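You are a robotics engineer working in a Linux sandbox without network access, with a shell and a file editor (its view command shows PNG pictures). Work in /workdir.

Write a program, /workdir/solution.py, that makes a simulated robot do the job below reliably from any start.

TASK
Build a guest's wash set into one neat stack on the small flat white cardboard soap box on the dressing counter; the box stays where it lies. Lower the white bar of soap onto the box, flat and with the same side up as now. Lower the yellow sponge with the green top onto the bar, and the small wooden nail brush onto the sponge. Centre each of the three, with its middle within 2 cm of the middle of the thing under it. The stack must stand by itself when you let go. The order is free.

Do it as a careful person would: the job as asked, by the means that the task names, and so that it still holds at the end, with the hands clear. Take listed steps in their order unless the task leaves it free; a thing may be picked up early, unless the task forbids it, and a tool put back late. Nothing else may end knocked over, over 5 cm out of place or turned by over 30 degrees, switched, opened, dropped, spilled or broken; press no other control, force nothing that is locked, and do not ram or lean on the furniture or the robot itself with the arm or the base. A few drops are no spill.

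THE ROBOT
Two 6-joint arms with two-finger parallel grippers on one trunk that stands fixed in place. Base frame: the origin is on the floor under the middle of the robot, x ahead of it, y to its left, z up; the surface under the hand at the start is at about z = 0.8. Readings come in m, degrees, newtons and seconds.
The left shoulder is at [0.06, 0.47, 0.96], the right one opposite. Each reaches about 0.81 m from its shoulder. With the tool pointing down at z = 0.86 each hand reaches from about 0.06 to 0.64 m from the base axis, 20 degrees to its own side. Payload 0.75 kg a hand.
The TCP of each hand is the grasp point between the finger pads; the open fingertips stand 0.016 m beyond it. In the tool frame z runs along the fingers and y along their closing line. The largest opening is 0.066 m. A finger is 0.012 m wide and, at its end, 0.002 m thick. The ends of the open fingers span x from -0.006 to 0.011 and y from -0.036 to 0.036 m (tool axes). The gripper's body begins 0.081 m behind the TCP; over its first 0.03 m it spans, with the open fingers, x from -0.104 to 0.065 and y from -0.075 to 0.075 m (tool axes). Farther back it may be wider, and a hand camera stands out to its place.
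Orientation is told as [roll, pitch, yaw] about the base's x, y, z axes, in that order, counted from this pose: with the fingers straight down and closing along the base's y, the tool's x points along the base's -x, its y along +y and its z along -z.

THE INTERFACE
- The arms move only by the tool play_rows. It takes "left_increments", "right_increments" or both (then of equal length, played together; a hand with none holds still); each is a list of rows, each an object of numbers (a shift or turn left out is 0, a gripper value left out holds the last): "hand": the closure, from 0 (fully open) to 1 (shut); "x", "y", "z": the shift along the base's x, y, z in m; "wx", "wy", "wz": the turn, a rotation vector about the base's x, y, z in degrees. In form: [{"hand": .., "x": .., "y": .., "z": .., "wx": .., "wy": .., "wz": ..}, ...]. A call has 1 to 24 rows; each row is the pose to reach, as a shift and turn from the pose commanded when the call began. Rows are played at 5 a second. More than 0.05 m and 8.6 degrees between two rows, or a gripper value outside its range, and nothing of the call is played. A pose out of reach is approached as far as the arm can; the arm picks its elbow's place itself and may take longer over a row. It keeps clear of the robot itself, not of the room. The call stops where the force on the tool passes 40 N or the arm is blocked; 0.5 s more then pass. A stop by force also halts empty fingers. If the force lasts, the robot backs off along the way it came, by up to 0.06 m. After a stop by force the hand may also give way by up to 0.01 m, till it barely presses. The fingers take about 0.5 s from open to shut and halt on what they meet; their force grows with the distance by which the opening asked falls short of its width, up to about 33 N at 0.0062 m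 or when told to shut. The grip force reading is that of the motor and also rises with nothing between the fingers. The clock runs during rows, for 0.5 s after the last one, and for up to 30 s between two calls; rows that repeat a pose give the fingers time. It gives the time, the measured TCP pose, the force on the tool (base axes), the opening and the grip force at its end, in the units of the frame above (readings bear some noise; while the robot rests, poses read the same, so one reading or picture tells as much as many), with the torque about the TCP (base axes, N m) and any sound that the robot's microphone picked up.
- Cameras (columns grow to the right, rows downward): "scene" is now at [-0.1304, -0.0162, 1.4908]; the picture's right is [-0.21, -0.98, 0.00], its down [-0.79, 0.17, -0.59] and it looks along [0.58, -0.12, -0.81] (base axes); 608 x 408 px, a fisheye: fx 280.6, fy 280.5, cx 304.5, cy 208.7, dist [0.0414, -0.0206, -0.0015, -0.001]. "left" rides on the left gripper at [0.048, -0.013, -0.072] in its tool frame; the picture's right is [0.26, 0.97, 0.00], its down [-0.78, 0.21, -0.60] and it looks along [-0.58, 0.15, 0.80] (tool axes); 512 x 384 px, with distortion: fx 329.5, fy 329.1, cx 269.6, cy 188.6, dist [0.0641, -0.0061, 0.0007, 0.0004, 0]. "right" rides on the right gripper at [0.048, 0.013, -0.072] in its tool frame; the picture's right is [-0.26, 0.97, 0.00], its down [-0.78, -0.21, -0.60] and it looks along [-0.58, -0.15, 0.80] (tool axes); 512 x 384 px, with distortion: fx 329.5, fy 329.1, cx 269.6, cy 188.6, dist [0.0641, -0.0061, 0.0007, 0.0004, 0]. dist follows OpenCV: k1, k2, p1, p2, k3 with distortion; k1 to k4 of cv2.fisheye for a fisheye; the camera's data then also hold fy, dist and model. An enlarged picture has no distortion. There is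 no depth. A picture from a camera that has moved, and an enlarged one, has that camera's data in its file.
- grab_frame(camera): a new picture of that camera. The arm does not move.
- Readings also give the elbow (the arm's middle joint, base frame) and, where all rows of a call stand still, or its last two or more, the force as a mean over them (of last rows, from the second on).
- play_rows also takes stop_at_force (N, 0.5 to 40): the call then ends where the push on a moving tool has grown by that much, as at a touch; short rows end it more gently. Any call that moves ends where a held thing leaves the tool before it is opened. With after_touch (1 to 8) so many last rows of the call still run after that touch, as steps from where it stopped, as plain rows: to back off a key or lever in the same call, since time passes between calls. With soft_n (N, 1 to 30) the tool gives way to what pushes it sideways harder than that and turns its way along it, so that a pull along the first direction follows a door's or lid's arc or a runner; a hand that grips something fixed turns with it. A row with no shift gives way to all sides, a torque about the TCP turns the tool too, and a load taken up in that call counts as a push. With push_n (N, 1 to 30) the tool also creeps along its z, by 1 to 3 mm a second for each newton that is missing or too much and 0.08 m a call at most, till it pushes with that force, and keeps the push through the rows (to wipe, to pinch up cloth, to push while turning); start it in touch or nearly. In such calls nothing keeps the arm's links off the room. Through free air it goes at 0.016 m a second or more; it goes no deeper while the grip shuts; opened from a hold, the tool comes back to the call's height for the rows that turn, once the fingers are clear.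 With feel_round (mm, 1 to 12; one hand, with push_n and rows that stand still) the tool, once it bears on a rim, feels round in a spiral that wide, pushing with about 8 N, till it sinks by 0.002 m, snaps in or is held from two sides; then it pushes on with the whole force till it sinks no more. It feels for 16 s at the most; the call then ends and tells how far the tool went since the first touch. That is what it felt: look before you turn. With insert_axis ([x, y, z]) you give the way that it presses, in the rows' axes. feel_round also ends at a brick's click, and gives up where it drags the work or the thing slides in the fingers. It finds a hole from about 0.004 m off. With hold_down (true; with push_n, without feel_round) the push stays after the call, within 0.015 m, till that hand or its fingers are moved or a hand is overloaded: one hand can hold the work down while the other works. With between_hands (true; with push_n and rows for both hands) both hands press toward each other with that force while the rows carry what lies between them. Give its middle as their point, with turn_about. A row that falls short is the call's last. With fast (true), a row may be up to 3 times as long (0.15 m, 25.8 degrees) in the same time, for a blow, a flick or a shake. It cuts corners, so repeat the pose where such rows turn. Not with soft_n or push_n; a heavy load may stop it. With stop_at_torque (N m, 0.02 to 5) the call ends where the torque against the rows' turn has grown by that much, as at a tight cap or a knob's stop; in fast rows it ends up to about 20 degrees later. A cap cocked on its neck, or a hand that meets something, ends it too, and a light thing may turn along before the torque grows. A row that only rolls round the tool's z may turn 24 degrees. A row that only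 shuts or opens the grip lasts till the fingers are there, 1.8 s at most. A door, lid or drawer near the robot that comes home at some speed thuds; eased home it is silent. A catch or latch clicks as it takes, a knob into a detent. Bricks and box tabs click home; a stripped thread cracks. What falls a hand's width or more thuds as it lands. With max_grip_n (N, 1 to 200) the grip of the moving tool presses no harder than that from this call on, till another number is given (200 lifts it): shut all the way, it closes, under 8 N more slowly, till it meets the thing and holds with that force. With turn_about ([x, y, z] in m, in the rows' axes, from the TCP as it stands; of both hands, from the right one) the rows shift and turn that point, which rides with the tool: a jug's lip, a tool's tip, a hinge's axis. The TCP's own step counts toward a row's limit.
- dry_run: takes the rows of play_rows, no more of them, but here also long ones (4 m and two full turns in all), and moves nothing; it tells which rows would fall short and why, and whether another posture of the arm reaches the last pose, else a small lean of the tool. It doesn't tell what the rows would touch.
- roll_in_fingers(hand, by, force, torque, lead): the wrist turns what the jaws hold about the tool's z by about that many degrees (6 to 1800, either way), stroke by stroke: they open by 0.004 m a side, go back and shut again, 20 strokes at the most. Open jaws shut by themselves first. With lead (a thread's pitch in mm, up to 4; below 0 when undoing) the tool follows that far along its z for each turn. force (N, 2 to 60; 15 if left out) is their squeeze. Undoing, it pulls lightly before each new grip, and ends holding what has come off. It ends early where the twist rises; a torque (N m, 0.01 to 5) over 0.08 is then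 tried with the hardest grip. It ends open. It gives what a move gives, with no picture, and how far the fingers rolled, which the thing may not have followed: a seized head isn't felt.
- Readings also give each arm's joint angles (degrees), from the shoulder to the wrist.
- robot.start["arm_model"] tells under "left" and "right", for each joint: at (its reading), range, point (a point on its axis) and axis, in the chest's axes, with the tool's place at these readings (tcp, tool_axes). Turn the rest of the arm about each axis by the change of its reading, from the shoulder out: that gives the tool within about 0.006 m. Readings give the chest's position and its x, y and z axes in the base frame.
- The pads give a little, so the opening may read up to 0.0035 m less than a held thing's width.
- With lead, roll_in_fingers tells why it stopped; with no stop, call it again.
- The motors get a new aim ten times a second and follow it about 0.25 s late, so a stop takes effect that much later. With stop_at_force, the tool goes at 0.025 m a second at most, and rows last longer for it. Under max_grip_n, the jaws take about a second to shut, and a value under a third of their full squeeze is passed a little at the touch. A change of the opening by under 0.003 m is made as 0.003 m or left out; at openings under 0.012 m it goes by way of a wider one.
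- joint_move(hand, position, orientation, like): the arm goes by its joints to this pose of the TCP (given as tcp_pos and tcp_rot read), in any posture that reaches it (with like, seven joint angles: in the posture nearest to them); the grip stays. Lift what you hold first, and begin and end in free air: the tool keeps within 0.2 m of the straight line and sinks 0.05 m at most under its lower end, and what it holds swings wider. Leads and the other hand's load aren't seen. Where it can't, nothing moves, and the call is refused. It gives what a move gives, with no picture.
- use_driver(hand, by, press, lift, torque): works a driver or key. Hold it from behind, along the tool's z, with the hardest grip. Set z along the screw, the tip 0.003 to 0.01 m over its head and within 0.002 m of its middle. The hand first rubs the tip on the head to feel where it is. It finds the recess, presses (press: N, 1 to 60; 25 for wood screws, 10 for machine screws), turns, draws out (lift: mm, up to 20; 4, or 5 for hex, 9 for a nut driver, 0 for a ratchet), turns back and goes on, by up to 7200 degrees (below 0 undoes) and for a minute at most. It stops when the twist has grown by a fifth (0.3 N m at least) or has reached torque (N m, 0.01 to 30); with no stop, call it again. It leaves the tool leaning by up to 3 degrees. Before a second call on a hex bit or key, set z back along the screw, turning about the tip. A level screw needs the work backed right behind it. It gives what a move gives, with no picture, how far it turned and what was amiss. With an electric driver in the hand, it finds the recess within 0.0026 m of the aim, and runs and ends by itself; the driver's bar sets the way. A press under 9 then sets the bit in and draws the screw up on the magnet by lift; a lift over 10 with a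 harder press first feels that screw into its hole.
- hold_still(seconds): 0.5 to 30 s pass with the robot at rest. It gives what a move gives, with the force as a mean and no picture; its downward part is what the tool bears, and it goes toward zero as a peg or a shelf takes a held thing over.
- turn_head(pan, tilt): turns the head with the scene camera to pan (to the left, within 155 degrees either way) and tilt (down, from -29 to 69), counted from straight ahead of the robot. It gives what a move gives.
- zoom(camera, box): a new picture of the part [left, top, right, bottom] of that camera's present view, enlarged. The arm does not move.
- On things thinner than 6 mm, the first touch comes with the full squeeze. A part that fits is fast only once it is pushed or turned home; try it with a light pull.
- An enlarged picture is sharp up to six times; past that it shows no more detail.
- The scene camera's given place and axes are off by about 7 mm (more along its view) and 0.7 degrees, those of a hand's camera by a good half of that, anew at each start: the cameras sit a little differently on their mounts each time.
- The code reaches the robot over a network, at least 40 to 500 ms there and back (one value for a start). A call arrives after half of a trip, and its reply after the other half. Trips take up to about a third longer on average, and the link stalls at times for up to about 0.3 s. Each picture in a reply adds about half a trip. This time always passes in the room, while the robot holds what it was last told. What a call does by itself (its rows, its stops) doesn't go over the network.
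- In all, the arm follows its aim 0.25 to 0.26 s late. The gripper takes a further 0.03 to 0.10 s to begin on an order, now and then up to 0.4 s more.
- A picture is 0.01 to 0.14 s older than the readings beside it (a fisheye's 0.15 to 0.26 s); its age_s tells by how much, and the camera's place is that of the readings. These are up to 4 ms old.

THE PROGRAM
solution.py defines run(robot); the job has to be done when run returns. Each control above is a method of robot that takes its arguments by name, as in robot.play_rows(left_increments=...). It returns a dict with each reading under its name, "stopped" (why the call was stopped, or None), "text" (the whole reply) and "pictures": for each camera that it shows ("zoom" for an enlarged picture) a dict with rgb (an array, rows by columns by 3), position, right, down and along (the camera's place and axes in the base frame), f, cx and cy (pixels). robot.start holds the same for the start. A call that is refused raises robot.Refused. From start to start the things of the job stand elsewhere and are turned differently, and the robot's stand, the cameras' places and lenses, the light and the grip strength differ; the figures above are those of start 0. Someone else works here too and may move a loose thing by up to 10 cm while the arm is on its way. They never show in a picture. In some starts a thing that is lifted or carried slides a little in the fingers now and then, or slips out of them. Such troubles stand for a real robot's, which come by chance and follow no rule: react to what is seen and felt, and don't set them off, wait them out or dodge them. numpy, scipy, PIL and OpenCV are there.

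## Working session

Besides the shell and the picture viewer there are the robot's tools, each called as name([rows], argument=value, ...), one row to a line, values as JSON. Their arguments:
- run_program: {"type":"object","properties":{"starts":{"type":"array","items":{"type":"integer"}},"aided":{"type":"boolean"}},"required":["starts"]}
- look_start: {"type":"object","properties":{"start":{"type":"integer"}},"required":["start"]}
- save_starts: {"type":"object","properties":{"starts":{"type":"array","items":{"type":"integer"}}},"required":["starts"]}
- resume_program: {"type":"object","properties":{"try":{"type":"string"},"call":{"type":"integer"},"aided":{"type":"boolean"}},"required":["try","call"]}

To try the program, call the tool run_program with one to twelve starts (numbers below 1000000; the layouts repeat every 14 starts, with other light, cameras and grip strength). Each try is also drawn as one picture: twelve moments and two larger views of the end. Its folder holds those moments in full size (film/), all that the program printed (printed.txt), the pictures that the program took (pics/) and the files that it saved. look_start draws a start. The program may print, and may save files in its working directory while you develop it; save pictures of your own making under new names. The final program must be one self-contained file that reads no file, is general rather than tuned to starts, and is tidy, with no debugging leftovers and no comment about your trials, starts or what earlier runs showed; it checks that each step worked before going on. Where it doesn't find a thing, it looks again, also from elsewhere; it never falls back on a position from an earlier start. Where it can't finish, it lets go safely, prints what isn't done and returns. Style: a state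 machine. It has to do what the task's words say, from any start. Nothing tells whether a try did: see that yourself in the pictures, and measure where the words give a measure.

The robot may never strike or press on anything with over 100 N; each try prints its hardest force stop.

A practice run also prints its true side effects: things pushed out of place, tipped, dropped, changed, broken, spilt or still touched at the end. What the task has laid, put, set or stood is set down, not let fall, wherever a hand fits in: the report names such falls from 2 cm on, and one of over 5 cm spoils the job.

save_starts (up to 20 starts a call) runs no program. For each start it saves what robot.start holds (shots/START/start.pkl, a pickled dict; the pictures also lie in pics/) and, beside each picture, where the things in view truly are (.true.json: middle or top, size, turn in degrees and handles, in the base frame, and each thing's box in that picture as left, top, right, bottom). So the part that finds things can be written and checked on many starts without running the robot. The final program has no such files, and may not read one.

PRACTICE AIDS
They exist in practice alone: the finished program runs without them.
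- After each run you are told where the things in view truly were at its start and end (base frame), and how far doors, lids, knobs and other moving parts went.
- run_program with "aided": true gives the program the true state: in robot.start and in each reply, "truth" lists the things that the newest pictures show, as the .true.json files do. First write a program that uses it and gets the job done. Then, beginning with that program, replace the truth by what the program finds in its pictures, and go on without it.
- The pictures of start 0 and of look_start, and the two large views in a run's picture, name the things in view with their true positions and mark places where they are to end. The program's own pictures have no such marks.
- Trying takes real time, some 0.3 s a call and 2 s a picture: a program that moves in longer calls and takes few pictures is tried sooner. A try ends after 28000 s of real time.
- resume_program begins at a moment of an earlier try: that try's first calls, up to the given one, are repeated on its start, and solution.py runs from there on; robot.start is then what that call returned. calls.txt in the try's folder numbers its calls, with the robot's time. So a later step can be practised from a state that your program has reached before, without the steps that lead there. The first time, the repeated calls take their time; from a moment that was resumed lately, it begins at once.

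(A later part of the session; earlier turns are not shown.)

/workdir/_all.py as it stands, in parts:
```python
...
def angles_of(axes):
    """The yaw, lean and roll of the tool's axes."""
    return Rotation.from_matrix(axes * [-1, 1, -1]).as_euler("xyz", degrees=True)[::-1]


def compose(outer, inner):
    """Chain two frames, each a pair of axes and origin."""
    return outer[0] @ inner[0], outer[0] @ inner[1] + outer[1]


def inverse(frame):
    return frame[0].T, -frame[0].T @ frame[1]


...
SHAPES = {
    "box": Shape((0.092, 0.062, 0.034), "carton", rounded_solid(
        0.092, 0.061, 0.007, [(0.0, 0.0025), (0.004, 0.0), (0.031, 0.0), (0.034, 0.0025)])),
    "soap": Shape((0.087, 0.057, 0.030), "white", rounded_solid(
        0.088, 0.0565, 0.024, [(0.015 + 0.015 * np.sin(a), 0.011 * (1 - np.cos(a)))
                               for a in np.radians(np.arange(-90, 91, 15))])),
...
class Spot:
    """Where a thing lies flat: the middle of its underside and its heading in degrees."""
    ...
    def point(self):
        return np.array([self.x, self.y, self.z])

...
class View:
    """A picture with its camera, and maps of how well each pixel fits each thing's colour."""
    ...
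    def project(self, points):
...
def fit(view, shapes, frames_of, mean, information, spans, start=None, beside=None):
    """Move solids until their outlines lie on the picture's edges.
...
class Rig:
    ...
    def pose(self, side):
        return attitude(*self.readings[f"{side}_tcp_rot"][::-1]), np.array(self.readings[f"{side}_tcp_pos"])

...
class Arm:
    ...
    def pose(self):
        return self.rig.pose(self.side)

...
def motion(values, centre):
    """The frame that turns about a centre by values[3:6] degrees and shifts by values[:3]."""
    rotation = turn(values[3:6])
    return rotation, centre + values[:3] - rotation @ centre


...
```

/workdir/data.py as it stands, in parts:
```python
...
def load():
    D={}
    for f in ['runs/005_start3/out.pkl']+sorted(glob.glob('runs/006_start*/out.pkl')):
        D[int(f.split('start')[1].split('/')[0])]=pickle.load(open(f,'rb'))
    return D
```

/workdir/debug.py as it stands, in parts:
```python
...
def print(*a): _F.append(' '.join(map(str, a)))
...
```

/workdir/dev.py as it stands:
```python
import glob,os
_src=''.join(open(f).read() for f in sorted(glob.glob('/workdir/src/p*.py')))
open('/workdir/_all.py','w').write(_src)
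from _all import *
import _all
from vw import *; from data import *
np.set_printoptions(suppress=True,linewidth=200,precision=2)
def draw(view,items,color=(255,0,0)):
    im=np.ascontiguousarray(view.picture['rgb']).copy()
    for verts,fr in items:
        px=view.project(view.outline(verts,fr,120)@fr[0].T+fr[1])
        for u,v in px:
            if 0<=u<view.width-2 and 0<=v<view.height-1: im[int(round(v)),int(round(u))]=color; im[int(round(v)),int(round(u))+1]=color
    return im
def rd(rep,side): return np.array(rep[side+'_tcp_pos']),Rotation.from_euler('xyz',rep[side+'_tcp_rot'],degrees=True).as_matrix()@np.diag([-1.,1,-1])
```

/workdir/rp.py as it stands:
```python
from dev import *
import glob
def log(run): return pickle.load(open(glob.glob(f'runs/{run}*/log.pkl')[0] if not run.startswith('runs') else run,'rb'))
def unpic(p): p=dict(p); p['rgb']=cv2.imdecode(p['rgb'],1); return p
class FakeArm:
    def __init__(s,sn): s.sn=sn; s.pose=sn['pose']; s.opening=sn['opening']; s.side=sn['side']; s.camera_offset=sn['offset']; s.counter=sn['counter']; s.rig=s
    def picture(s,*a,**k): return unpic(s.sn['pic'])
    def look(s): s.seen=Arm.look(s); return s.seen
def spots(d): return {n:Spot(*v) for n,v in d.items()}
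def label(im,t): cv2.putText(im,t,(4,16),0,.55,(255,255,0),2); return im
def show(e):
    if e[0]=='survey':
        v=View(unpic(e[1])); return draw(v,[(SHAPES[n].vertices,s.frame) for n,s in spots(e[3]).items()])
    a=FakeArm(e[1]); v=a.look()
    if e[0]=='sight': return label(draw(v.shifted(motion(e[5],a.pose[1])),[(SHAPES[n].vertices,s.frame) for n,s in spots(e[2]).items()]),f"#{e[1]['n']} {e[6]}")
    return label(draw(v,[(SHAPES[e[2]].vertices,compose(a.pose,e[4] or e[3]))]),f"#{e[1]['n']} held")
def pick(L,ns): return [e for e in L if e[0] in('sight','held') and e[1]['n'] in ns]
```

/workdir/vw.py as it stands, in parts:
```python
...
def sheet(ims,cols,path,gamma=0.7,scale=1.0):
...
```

View /workdir/v/a.png

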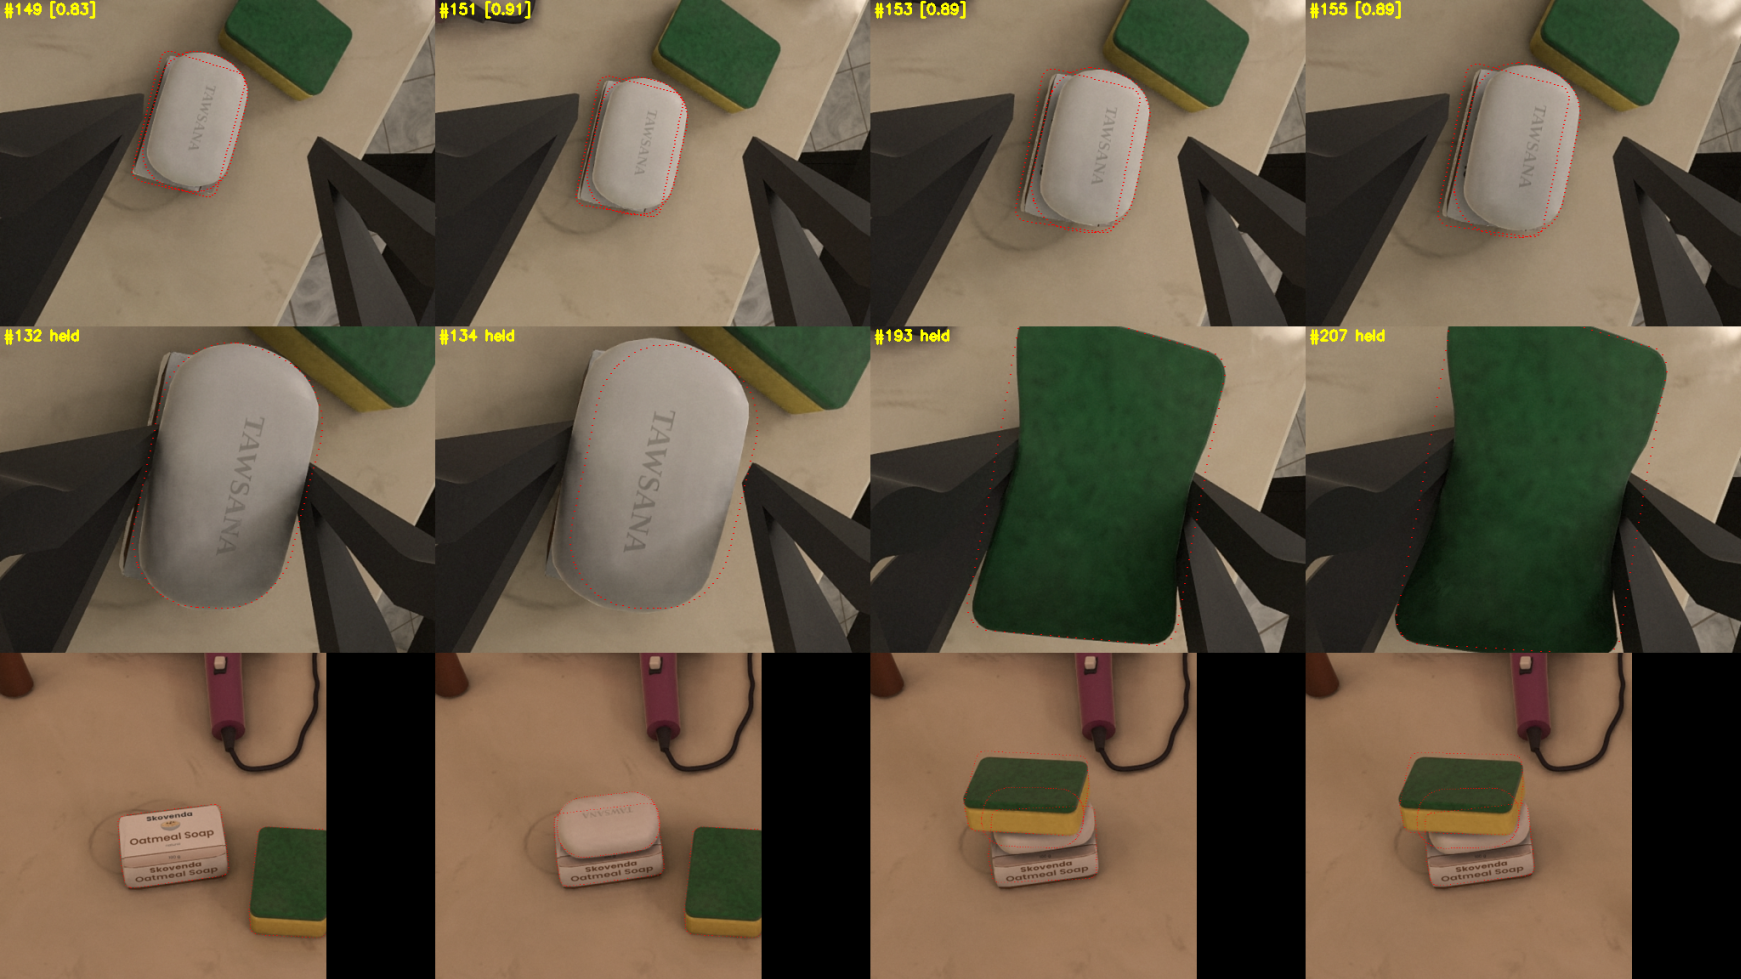

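```bash
cd /workdir && cat > t_err.py <<'E'
from rp import *
import sys
out=[]
def refit(view,pose,n,c,y,x0):
    F=Spot(c[0],c[1],.8,y).frame
    fr=lambda x:{n:compose(inverse(motion(x,pose[1])),F)}
    return fit(view,SHAPES,fr,np.zeros(6),np.diag(1/np.array([.015]*3+[8]*3)**2),(40,30,20,12,8,5,3,3),x0)
for k,nn,pic,pos,hid,(F,p,_),x,s,p,R in pickle.load(open('items.pkl','rb')):
    v=View(pic,pos-pic['position']); v.hidden=hid
    x,I,sup=refit(v,(R,p),nn,F[1],np.degrees(np.arctan2(F[0][1,0],F[0][0,0])),x)
    out.append((k,s,nn,(R,p),x,I,sup[nn].confirmed))
for run in sorted(glob.glob('runs/008*/log.pkl')):
    for e in log(run):
        if e[0]=='sight' and len(e[2])==1 and max(e[6]+[0])>.6:
            n,s=list(spots(e[2]).items())[0]; c,y,_=e[1]['truth'][n]
            if n=='sponge': y=s.yaw
            a=FakeArm(e[1]); v=a.look()
            if a.pose[1][2]<.855: continue
            x0=e[5].copy(); x0[:2]+=c[:2]-s.point[:2]
            x,I,sup=refit(v,a.pose,n,c,y,x0)
            out.append((100+int(run.split('start')[1].split('/')[0]),a.side,n,a.pose,x,I,sup[n].confirmed))
pickle.dump(out,open('err.pkl','wb'))
from itertools import groupby
for (k,s,n,yaw),g in groupby(out,lambda o:(o[0],o[1],o[2],round(angles_of(o[3][0])[0]%360/45)%8)):
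    g=list(g); X=np.array([o[4] for o in g]); R,p=g[-1][3]; W=np.array([o[4][3:]@o[3][0] for o in g]); T=np.array([o[4][:3]@o[3][0] for o in g])
    if k>100 or k in (3,23,26): print(k,s[0],n[:4],len(g),'yl',angles_of(R)[:2].round(),'w',X[:,3:].mean(0).round(1),'tool',W.mean(0).round(1),'sd',W.std(0).round(1),'t',(X[:,:3].mean(0)*1e3).round(1),'tool',(T.mean(0)*1e3).round(1),'sd',(T.std(0)*1e3).round(1))
E
python t_err.py
```

```text
3 l box 3 yl [104.  19.] w [-5.2  3.7  6.3] tool [-2.6  4.  -7.6] sd [0.5 0.3 0.2] t [4.7 2.6 8. ] tool [ 1.3 -5.3 -7.9] sd [0.7 0.1 0.6]
3 r soap 3 yl [180.  19.] w [ 0.5 -1.2  2.3] tool [ 1.2  1.2 -2. ] sd [2.2 0.5 1. ] t [ 0.5 -9.  -2.2] tool [-0.3  8.9  2.4] sd [0.4 2.5 0.6]
3 l spon 3 yl [-180.   19.] w [-2.9  3.7  5.9] tool [-0.8 -3.9 -6.4] sd [0.2 0.1 0.3] t [0.5 5.8 0.1] tool [ 0.5 -5.8  0.2] sd [0.3 0.4 0.7]
3 r brus 1 yl [-0. 19.] w [-0.6  0.4  3.5] tool [ 1.7  0.4 -3.1] sd [0. 0. 0.] t [ 0.9 -3.3  0.8] tool [-0.6 -3.3 -1.1] sd [0. 0. 0.]
23 l box 3 yl [-169.   19.] w [-2.5 -0.4  0.2] tool [-2.3 -0.  -1. ] sd [0.5 0.4 0.3] t [-2.6  0.5  2.9] tool [-1.4 -1.  -3.5] sd [0.4 1.2 0.8]
23 r soap 3 yl [-180.   19.] w [ 4.1  0.3 -0.5] tool [ 3.7 -0.3  1.8] sd [1.2 0.8 0.7] t [-5.3 -2.6  6.4] tool [-3.   2.5 -7.8] sd [1.1 1.2 0.3]
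23 l spon 3 yl [-0. 20.] w [-0.3 -0.1  0.4] tool [ 0.4 -0.1 -0.3] sd [0.1 0.2 0. ] t [-1.  -2.3  1.2] tool [ 1.3 -2.3 -0.8] sd [0.2 0.1 0.8]
23 l brus 3 yl [ 0. 19.] w [-0.2 -0.   0.6] tool [ 0.4 -0.  -0.5] sd [0.1 0.4 0.1] t [-1.2 -2.6 -0.3] tool [ 1.1 -2.5  0.7] sd [0.5 0.3 0.1]
26 l box 3 yl [60. 19.] w [0.7 0.6 2.3] tool [-0.1 -0.3 -2.5] sd [0.2 0.5 0.1] t [ 2.2 -3.3 -0.2] tool [ 1.6 -3.6  0.7] sd [0.9 0.4 0.9]
26 l soap 3 yl [-180.   19.] w [-0.6 -0.8  0.6] tool [-0.4  0.7 -0.8] sd [0.6 0.2 0.2] t [ 1.7 -4.6  0.6] tool [ 1.8  4.6 -0.1] sd [0.5 0.9 0.2]
26 l spon 3 yl [ 0. 19.] w [ 0.8 -1.4  1.7] tool [-0.2 -1.4 -1.9] sd [0.1 0.2 0.1] t [-1.6 -2.7  0. ] tool [ 1.5 -2.7  0.5] sd [0.4 0.2 1. ]
26 r brus 3 yl [180.  19.] w [-1.4  2.7 -0.4] tool [-1.4 -2.7 -0.1] sd [0.1 0.3 0.1] t [ 2.6 -8.  -3. ] tool [1.5 7.9 3.9] sd [1.1 0.6 0.5]
103 r soap 4 yl [178.  19.] w [ 0.4 -1.3  2.4] tool [ 1.2  1.4 -2.1] sd [0.8 0.5 0.5] t [ 1.3 -9.  -1.4] tool [0.9 8.9 2.1] sd [0.3 0.8 0.3]
103 l box 4 yl [96. 23.] w [-5.   3.7  6.6] tool [-1.2  4.1 -8. ] sd [0.3 0.5 0.3] t [6.7 3.8 8.5] tool [ 1.  -7.5 -8.6] sd [1.3 0.6 0.9]
103 l soap 2 yl [97. 28.] w [-1.4  2.1  3.6] tool [-0.3  1.1 -4.2] sd [0.8 0.5 0.8] t [-0.5  0.8  8.2] tool [ 3.1  0.4 -7.7] sd [0.9 1.5 0.2]
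103 l spon 5 yl [170.  37.] w [-3.4  3.3  7.5] tool [ 1.4 -3.5 -8.1] sd [0.1 0.1 0.2] t [ 2.1 12.4 -4. ] tool [ -2.  -12.4   4.4] sd [0.2 0.5 0.7]
103 r brus 5 yl [-4. 19.] w [-0.5  0.9  3.4] tool [ 1.6  0.8 -3. ] sd [0.3 0.3 0.1] t [ 1.4 -4.   1. ] tool [-1.2 -3.9 -1.5] sd [0.3 0.4 0.3]
103 l brus 4 yl [86. 18.] w [-1.9  0.9  4.8] tool [ 0.7  2.  -4.8] sd [2.  0.9 0.9] t [-1.7  1.7  7. ] tool [ 0.7  1.9 -7.1] sd [1.1 2.6 0.6]
105 r soap 4 yl [-176.   19.] w [ 2.7 -0.9 -3.1] tool [1.4 0.9 3.8] sd [1.  0.6 0.4] t [-4.  -3.2 -0.3] tool [-4.   3.1 -1. ] sd [0.2 1.  0.2]
105 l box 4 yl [104.  29.] w [ 1.3 -0.1 -1.4] tool [-0.2 -1.3  1.4] sd [0.3 0.1 0.3] t [-1.4 -2.2  0.3] tool [1.8 1.8 0.6] sd [0.1 0.9 0.4]
105 l soap 5 yl [86. 28.] w [-0.6 -0.1  0.3] tool [ 0.2  0.6 -0.2] sd [0.9 0.6 0.5] t [-1.  -1.5 -2.3] tool [0.3 0.9 2.7] sd [0.6 1.  0.3]
105 l spon 4 yl [ 0. 22.] w [ 1.5 -1.7 -0.2] tool [-1.5 -1.7 -0.3] sd [0.2 0.1 0.1] t [-0.5 -2.6 -1.4] tool [-0.  -2.6  1.5] sd [0.1 0.2 0.5]
105 l spon 4 yl [175.  18.] w [-0.4 -1.6 -1.5] tool [-0.6  1.7  1.3] sd [0.  0.1 0.1] t [-1.7 -4.6  2.6] tool [-0.4  4.7 -3. ] sd [0.2 0.3 0.3]
105 l brus 5 yl [-179.   18.] w [-0.3 -1.8 -1. ] tool [-0.6  1.8  0.8] sd [0.3 0.2 0.2] t [-1.8 -5.4  1.3] tool [-1.3  5.3 -1.9] sd [0.5 0.4 0. ]
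106 r soap 5 yl [-176.   29.] w [ 3.4  0.7 -3.7] tool [ 1.2 -0.6  4.9] sd [1.7 1.4 1.2] t [-4.6 -0.8 -1.9] tool [-5.   0.5 -0.6] sd [0.9 2.  0.7]
106 l box 4 yl [-173.   25.] w [ 1.7 -3.4 -2. ] tool [0.3 3.6 2.4] sd [0.3 0.1 0.3] t [ 1.  -1.4  4.9] tool [ 2.8  1.5 -4.1] sd [0.3 0.9 0.5]
106 l soap 5 yl [94. 28.] w [ 1.1  0.  -1. ] tool [-0.4 -1.1  0.9] sd [0.8 0.6 0.5] t [ 0.7  1.6 -7. ] tool [-4.6 -0.8  5.5] sd [0.5 1.8 0.1]
106 l spon 8 yl [174.  27.] w [ 2.6 -2.  -1.1] tool [1.9 1.8 2.1] sd [0.4 0.8 1. ] t [ 2.3 -2.9  2.6] tool [ 3.3  2.9 -1.4] sd [1.  1.2 0.9]
106 l brus 4 yl [-178.   26.] w [-0.4 -2.7 -1.2] tool [-0.9  2.6  0.9] sd [1.2 0.1 0.5] t [ 2.5 -1.4  4.1] tool [ 4.1  1.4 -2.5] sd [0.6 1.4 0.3]
107 l box 4 yl [164.  28.] w [0.4 1.  0.1] tool [ 0.2 -1.1 -0. ] sd [1.1 0.3 0.5] t [3.5 4.7 0.8] tool [ 2.3 -5.4  0.4] sd [0.3 1.6 0.7]
107 l soap 5 yl [-179.   30.] w [ 0.8  0.1 -0.6] tool [ 0.4 -0.1  0.9] sd [1.1 0.4 0.5] t [ 1.2  4.5 -3.1] tool [-0.4 -4.5  3.3] sd [0.3 1.1 0.2]
107 l spon 4 yl [ 1. 19.] w [-0.8  1.4 -1.1] tool [0.3 1.4 1.3] sd [0.1 0.1 0.1] t [-0.3  0.5  3.1] tool [ 1.4  0.6 -2.8] sd [0.3 0.2 0.5]
107 l brus 5 yl [-179.   22.] w [ 1.2  1.1 -0.3] tool [ 1.1 -1.1  0.7] sd [0.4 0.3 0.2] t [ 3.4  3.9 -1.5] tool [ 2.7 -3.9  2.6] sd [0.3 0.7 0.2]
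```

```bash
cd /workdir && python - <<'E'
from rp import *
ims=[]
for run in ('008_start7','008_start3','008_start5','008_start6'):
    L=log(run)
    e=[e for e in L if e[0]=='close' and e[2].get('soap',[0]*3)[2]>.81][0]
    v=View(e[1]); u,w=v.project(Spot(*e[2]['soap']).point).astype(int)
    c=lambda im:cv2.resize(im[w-130:w+130,u-130:u+130],None,fx=1.7,fy=1.7,interpolation=cv2.INTER_CUBIC)
    ims.append(c(e[1]['rgb']))
for run in ('008_start7','008_start3','008_start5','008_start6'):
    L=log(run)
    e=[e for e in L if e[0]=='sight' and list(e[2])==['box','soap']][-1]
    ims.append(unpic(e[1]['pic'])['rgb'][:,40:482])
sheet(ims,4,'v/a.png',0.9,1.0)
E
grep "seen\|MOVE" runs/008_start6/log.txt runs/008_start5/log.txt | cut -d: -f2 | cut -c1-250
```

```text
   seen box(470,96,800,y5) soap(437,-114,800,y-1) sponge(352,151,800,y2) brush(332,-54,800,y-2) | true soap(448,-116,815,y0,t0) box(478,97,817,y5,t0) sponge(358,150,816,y0,tNone) brush(340,-56,817,y0,t0)
  MOVE soap right 28 (437,-114,800,y179) (475,-10,800,y270)
   seen box(470,96,800,y5) soap(484,-11,800,y91) sponge(352,151,800,y2) brush(332,-54,800,y-2) | true soap(494,-11,815,y94,t11) box(478,97,817,y5,t0) sponge(358,150,816,y0,tNone) brush(340,-56,817,y0,t0)
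  MOVE soap left 28 (484,-11,800,y91) (470,96,834,y185)
   seen box(470,95,800,y4) soap(466,95,834,y184) sponge(352,151,800,y2) brush(332,-54,800,y-2) | true soap(476,96,849,y-173,t0) box(478,97,817,y5,t0) sponge(358,150,816,y0,tNone) brush(340,-56,817,y0,t0)
  MOVE sponge left 20 (352,151,800,y182) (466,95,864,y184)
   seen box(470,95,800,y184) soap(467,95,834,y365) sponge(465,180,800,y170) brush(332,-55,800,y-2) | true soap(476,95,849,y-173,t0) box(478,97,817,y5,t0) sponge(472,182,816,y79,tNone) brush(340,-56,817,y0,t0)
  MOVE sponge left 28 (465,180,800,y170) (467,95,864,y545)
   seen box(469,96,800,y365) soap(468,96,834,y546) sponge(467,96,864,y727) brush(332,-54,800,y-2) | true soap(476,95,849,y-173,t0) box(478,97,817,y5,t0) sponge(476,98,880,y5,tNone) brush(340,-56,817,y0,t0)
  MOVE brush left 28 (332,-54,800,y178) (467,96,896,y907)
   seen box(514,148,800,y102) soap(449,-55,800,y-0) sponge(373,101,800,y0) brush(381,30,800,y-0) | true soap(437,-55,815,y0,t0) box(497,147,817,y102,t0) sponge(361,99,816,y0,tNone) brush(368,29,817,y0,t0)
  MOVE soap right 20 (449,-55,800,y180) (370,-70,800,y270)
   seen box(514,148,800,y102) soap(368,-71,800,y86) sponge(373,101,800,y0) brush(381,30,800,y-1) | true soap(358,-71,815,y87,t0) box(497,147,817,y102,t0) sponge(361,99,816,y0,tNone) brush(368,29,817,y0,t0)
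  MOVE soap left 28 (368,-71,800,y86) (514,148,834,y102)
   seen box(514,148,800,y102) soap(510,149,834,y102) sponge(373,101,800,y0) brush(381,30,800,y-0) | true soap(494,147,849,y100,t0) box(497,147,817,y102,t0) sponge(361,99,816,y0,tNone) brush(368,29,817,y0,t0)
  MOVE sponge left 20 (373,101,800,y0) (510,149,864,y102)
   seen box(514,148,800,y101) soap(510,149,834,y101) sponge(380,149,800,y-6) brush(381,30,800,y-0) | true soap(494,147,849,y100,t0) box(497,147,817,y102,t0) sponge(367,147,816,y84,tNone) brush(368,29,817,y0,t0)
  MOVE sponge left 20 (380,149,800,y174) (510,149,864,y101)
   seen box(513,148,800,y282) soap(513,148,834,y283) sponge(512,148,864,y282) brush(381,30,800,y-0) | true soap(494,147,849,y100,t0) box(497,147,817,y102,t0) sponge(498,147,880,y13,tNone) brush(368,29,817,y0,t0)
  MOVE brush left 20 (381,30,800,y180) (513,148,896,y462)
   seen box(514,148,800,y281) soap(514,147,834,y282) sponge(513,148,864,y281) brush(515,147,896,y462) | true soap(494,147,849,y100,t0) box(497,147,817,y102,t0) sponge(498,147,880,y13,tNone) brush(500,146,913,y-78,t0)
```

View /workdir/v/a.png

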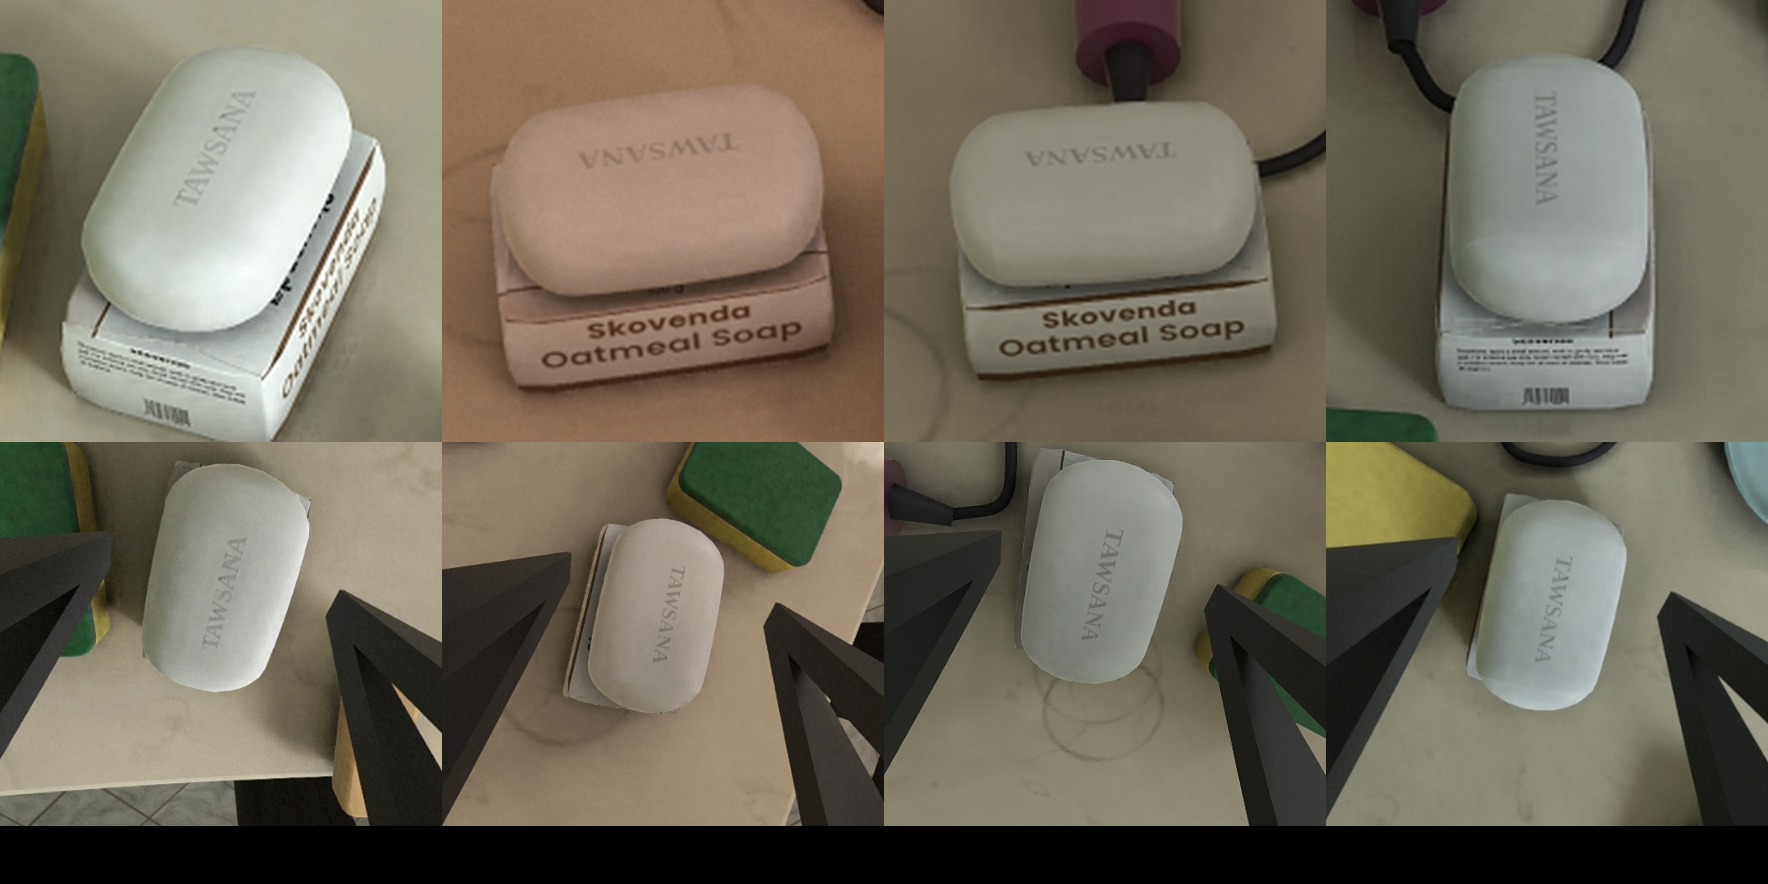

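```bash
cd /workdir && grep -v "  up \|  miss" runs/008_start6/log.txt | sed 's/ F \[.*//; s/array//g; s/box(478,97,817,y5,t0)//; s/brush(340,-56,817,y0,t0)//' | cut -c1-190 | sed -n '18,125p' | grep -v "^   #.*\] t \[.*XX"; grep -B12 "not where" runs/008_start5/log.txt | cut -c1-120
```

```text
GRASP #35 t 39.1
   #42 held soap w 0.0532 grip 27.6 (([-0.2,  0.9, -0.3]), ([-2.1, -0.3,  0.6])) soap(449,-116,832,y0,t1)  sponge(358,150,816,y0,tNone) 
CARRY #42 t 47.1
   #46 held soap w 0.0524 grip 25.4 (([-1.3, -0.6,  1.4]), ([ 0.8,  1.3, -0.3])) soap(451,-32,908,y116,t13)  sponge(358,150,816,y0,tNone) 
LOWER #46 t 56.7
   #48 held soap w 0.0524 grip 26.0 (([ 0.1, -0.2, -0.4]), ([-0.5,  0.6,  0.9])) soap(449,-36,831,y115,t15)  sponge(358,150,816,y0,tNone) 
  hov [-35.3 -19.    3.7] [16.1  0.3 -0.7]
  hov [-26.7 -14.3   1.9] [11.5  0.7  0.2]
  hov [-17.7 -10.4  -2.1] [7.  1.4 1.3]
  hov [-9.2 -5.  -1.3] [2.2 2.3 2. ]
  hov [-1.1 -0.4 -1. ] [1.4 3.5 4.2]
  low [ 0.3 -0.4 -1.1] 2.5 [16.4, 15.3, -5.1]
  low [-0.  -0.7 -2.3] 4.5 [8.7, 7.8, -6.0]
  low [ 0.6 -0.6 -2.2] 7.9 [20.6, 17.6, -3.3]
RELEASE #57 t 69.7
   #58 held soap w 0.0524 grip 26.0 (([ 0. ,  0.4, -0.3]), ([-0.8, -1.1,  0. ])) soap(493,-12,824,y94,t9)  sponge(358,150,816,y0,tNone) 
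   #60 held soap w 0.0656 grip 0.1 (([-4.9,  1.5,  8. ]), ([-1.1, -0.2, -1.1])) soap(494,-11,815,y94,t11)  sponge(358,150,816,y0,tNone) 
RETREAT #64 t 77.0
SURVEY #66 t 83.1
   seen box(470,96,800,y5) soap(484,-11,800,y91) sponge(352,151,800,y2) brush(332,-54,800,y-2) | true soap(494,-11,815,y94,t11)  sponge(358,150,816,y0,tNone) 
PLAN #69 t 83.1
  MOVE soap left 28 (484,-11,800,y91) (470,96,834,y185)
AIM #69 t 83.1
   #72 box [0.98, 0.69, 0.73] t [-5.6 -1.5  5.8] w [ 0.8 -2.4 -1.5]
   #74 box [0.99] t [-6.8 -1.7  5.3] w [ 1.2 -2.9 -1.5]
   #76 box [0.96] t [-7.  -3.2  4.4] w [ 1.6 -3.2 -1.7]
   #78 box [0.99] t [-6.6 -3.7  4.4] w [ 1.9 -3.2 -1.8]
APPROACH #84 t 105.5
   #89 soap [0.86] t [-6.   4.4 -7.2] w [ 0.3  1.  -3.5]
   #91 soap [1.0] t [-5.8  3.4 -7. ] w [ 0.7  1.2 -3.5]
   #93 soap [1.0] t [-9.8  1.3 -7.1] w [ 1.3 -0.3 -3.7]
   #95 soap [1.0] t [-9.9  1.2 -7.1] w [ 1.  -0.3 -3.8]
   #97 soap [0.99] t [-9.9  1.  -6.9] w [ 1.   0.  -3.8]
   #99 soap [1.0] t [-10.3   0.7  -6.6] w [ 1.1  0.3 -3.9]
   #101 soap [0.96] t [-10.5   0.5  -6.4] w [ 0.9  0.3 -3.8]
   #103 soap [0.98] t [-10.6   0.2  -6.6] w [ 0.7  0.5 -3.9]
   #105 soap [0.91] t [-10.7   0.1  -6.1] w [ 0.6  0.6 -3.8]
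   #107 soap [0.87] t [-11.    0.1  -6.3] w [ 0.6  0.7 -3.8]
GRASP #107 t 129.2
   #115 held soap w 0.0532 grip 26.5 (([-0.5,  0.7, -0.1]), ([-1. , -0.4, -0.2])) soap(495,-13,832,y94,t9)  sponge(358,150,816,y0,tNone) 
CARRY #115 t 138.5
   #119 held soap w 0.0527 grip 25.8 (([-0.6,  0.7, -0.1]), ([-1.5,  0. ,  0.5])) soap(474,102,867,y-174,t4)  sponge(358,150,816,y0,tNone) 
LOWER #119 t 148.5
   #121 held soap w 0.0527 grip 25.1 (([ 0.3, -0.1,  0.1]), ([-0.2, -0.3,  0.5])) soap(477,99,856,y-173,t5)  sponge(358,150,816,y0,tNone) 
  hov [-0.3  0.6  7.5] [-0.1 -1.   0.1]
  low [ 0.4 -0.8  6.4] 1.7 [0.1, -0.1, 4.2]
  low [-0.3 -0.4  3.9] 2.2 [4.1, -4.0, 4.2]
  low [-1.5  0.8  1.2] 2.5 [-9.2, 10.8, 2.2]
  low [-1.2  0.6  1.1] 5.4 [-0.2, 0.1, 8.2]
RELEASE #127 t 156.9
   #128 held soap w 0.0527 grip 25.8 (([-0.3, -0.3, -0.4]), ([ 0.9, -1. , -0.4])) soap(476,97,849,y-173,t4)  sponge(358,150,816,y0,tNone) 
   #130 held soap w 0.0656 grip 0.1 (([ 0.3, -0.4, -1.2]), ([ 1.1, -0.2,  0.1])) soap(476,96,849,y-173,t0)  sponge(358,150,816,y0,tNone) 
RETREAT #137 t 167.7
SURVEY #139 t 173.4
   seen box(470,95,800,y4) soap(466,95,834,y184) sponge(352,151,800,y2) brush(332,-54,800,y-2) | true soap(476,96,849,y-173,t0)  sponge(358,150,816,y0,tNone) 
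PLAN #142 t 173.4
  MOVE sponge left 20 (352,151,800,y182) (466,95,864,y184)
AIM #142 t 173.4
   #145 soap [0.79, 0.5] t [-4.3  1.7  1.7] w [ 0.7 -0.6 -0.8]
   #147 soap [0.89] t [-6.6  0.5  1.6] w [ 1.2 -2.  -1. ]
   #149 soap [0.91] t [-7.4 -1.   2.5] w [ 1.7 -2.5 -2.2]
   #151 soap [0.98] t [-7.8 -1.6  3.4] w [ 1.7 -3.3 -2.6]
APPROACH #157 t 193.1
   #160 sponge [0.99, 0.88, 0.73] t [-1.7 -0.4  4.1] w [ 1.4 -2.3 -0.4]
   #162 sponge [1.0] t [-2.1 -0.4  3.5] w [ 1.8 -2.5 -0.4]
   #164 sponge [1.0] t [-2.8 -1.2  2.8] w [ 1.9 -2.4 -0.7]
   #166 sponge [1.0] t [-3.  -1.5  2.7] w [ 2.  -2.3 -0.8]
   #168 sponge [1.0] t [-2.8 -1.6  2.5] w [ 2.1 -2.2 -0.9]
   #170 sponge [1.0] t [-2.9 -1.8  2.5] w [ 2.1 -2.1 -0.9]
   #172 sponge [1.0] t [-3.2 -2.   2.3] w [ 2.1 -2.1 -0.9]
   #174 sponge [1.0] t [-3.  -1.8  2.3] w [ 2.1 -2.1 -0.9]
   #176 sponge [1.0] t [-2.8 -1.9  2.7] w [ 2.1 -2.1 -0.9]
   #178 sponge [1.0] t [-2.9 -2.4  1.9] w [ 2.4 -1.9 -1.1]
   #180 sponge [0.66] t [-3.8 -4.7 -0.6] w [ 2.7 -2.1 -1.1]
   #182 sponge [0.46] t [-5.7 -7.3 -0.4] w [ 2.6 -1.6  0.1]
GRASP #182 t 212.8
   #188 held sponge w 0.0386 grip 4.3 None soap(476,96,849,y-173,t0)  sponge(359,154,832,y86,tNone) 
CARRY #188 t 221.9
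   #190 held sponge w 0.0348 grip 3.7 None soap(476,96,849,y-173,t0)  sponge(470,100,914,y5,tNone) 
LOWER #190 t 225.3
   #192 held sponge w 0.0348 grip 4.0 None soap(476,98,849,y-173,t11)  sponge(472,99,892,y4,tNone) 
  hov [ 0.6 -0.2 10.6] [-0.1  0.1  0.1]
  low [-0.4  1.1  5.9] -1.6 [-13.5, 14.1, 3.4]
  low [0.3 0.9 4.1] -0.4 [-14.3, 15.2, 5.7]
  low [0.2 0.1 3.2] 1.8 [-10.8, 10.5, 8.5]
  low [ 1.1 -1.1  2.6] 4.2 [-0.1, -0.5, 12.4]
  low [ 1.4 -1.4  1.5] 6.1 [-3.7, 3.5, 11.1]
RELEASE #199 t 234.6
   #200 held sponge w 0.0351 grip 4.2 None soap(476,98,849,y-173,t11)  sponge(473,99,885,y3,tNone) 
   #202 held sponge w 0.0659 grip 0.1 None soap(476,95,849,y-173,t0)  sponge(482,85,897,y18,tNone) 
RETREAT #209 t 245.6
SURVEY #211 t 251.2
   seen box(470,95,800,y184) soap(467,95,834,y365) sponge(465,180,800,y170) brush(332,-55,800,y-2) | true soap(476,95,849,y-173,t0)  sponge(472,182,816,y79,tNone) 
PLAN #214 t 251.2
  MOVE sponge left 28 (465,180,800,y170) (467,95,864,y545)
AIM #214 t 251.2
   #217 soap [0.74, 0.57] t [-4.2 -1.   1. ] w [ 1.1 -1.4 -2.1]
   #219 soap [0.88] t [-4.5 -2.1  1. ] w [ 1.9 -1.5 -2.4]
   #221 soap [0.94] t [-6.7 -4.   1.3] w [ 2.7 -2.4 -2.9]
   #223 soap [0.97] t [-7.1 -4.5  2.2] w [ 2.6 -3.  -3.2]
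APPROACH #229 t 271.1
   #232 sponge [0.99, 0.83, 0.93] t [-4.9 -5.   2.9] w [ 2.3 -1.5 -1.4]
   #234 sponge [1.0] t [-5.5 -5.8  2.1] w [ 3.1 -1.5 -1.5]
   #236 sponge [1.0] t [-6.3 -6.8  1.3] w [ 3.4 -1.5 -1.8]
   #238 sponge [1.0] t [-6.5 -6.9  1.3] w [ 3.4 -1.5 -1.8]
   #240 sponge [1.0] t [-6.2 -7.1  1.4] w [ 3.3 -1.5 -1.9]
   #242 sponge [1.0] t [-6.3 -7.1  1.3] w [ 3.2 -1.4 -1.9]
   #244 sponge [1.0] t [-6.7 -6.6  1.1] w [ 3.2 -1.4 -1.9]
   #148 sponge [0.99, 0.71, 0.99] t [12.2  0.3 -0.8] w [ 0.9 -1.6 -0.1] F [-18.4, 17.4, -3.5] 
   #150 sponge [1.0] t [12.  -0.4 -1. ] w [ 1.4 -1.6 -0.2] F [17.2, -15.3, 1.5] 
   #152 sponge [1.0] t [11.9 -0.3 -1.5] w [ 1.5 -1.6 -0.3] F [4.1, -5.3, 5.7] 
   #154 sponge [1.0] t [11.9 -0.4 -1.9] w [ 1.6 -1.7 -0.3] F [-3.3, 1.6, 3.6] 
  miss 0.04 [-1.5  0.6 -1.8] [0.4 0.3 1. ]
   #156 sponge [1.0] t [12.1 -0.4 -2.1] w [ 1.6 -1.8 -0.3] F [-3.4, 3.3, 4.4] 
  miss 0.031 [ 0.5  0.7 -1.4] [ 0.6 -0.   1.4]
   #158 sponge [1.0] t [12.1  0.6 -3. ] w [ 0.9 -1.6 -0.2] F [-6.0, 5.9, 4.6] 
  miss 0.02 [ 0.4  0.6 -1.5] [0.6 0.5 0.8]
   #160 sponge [0.56] t [13.   2.4 -4.8] w [ 0.7 -1.4  0.1] F [-8.9, 8.2, 5.7] 
  miss 0.009 [ 0.9  1.5 -1.3] [0.2 1.2 0.2]
   #162 sponge [0.14] t [13.   2.4 -4.8] w [ 0.7 -1.4  0.1] F [-6.8, 7.4, 2.9] 
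APPROACH: the sponge is not where it was
```

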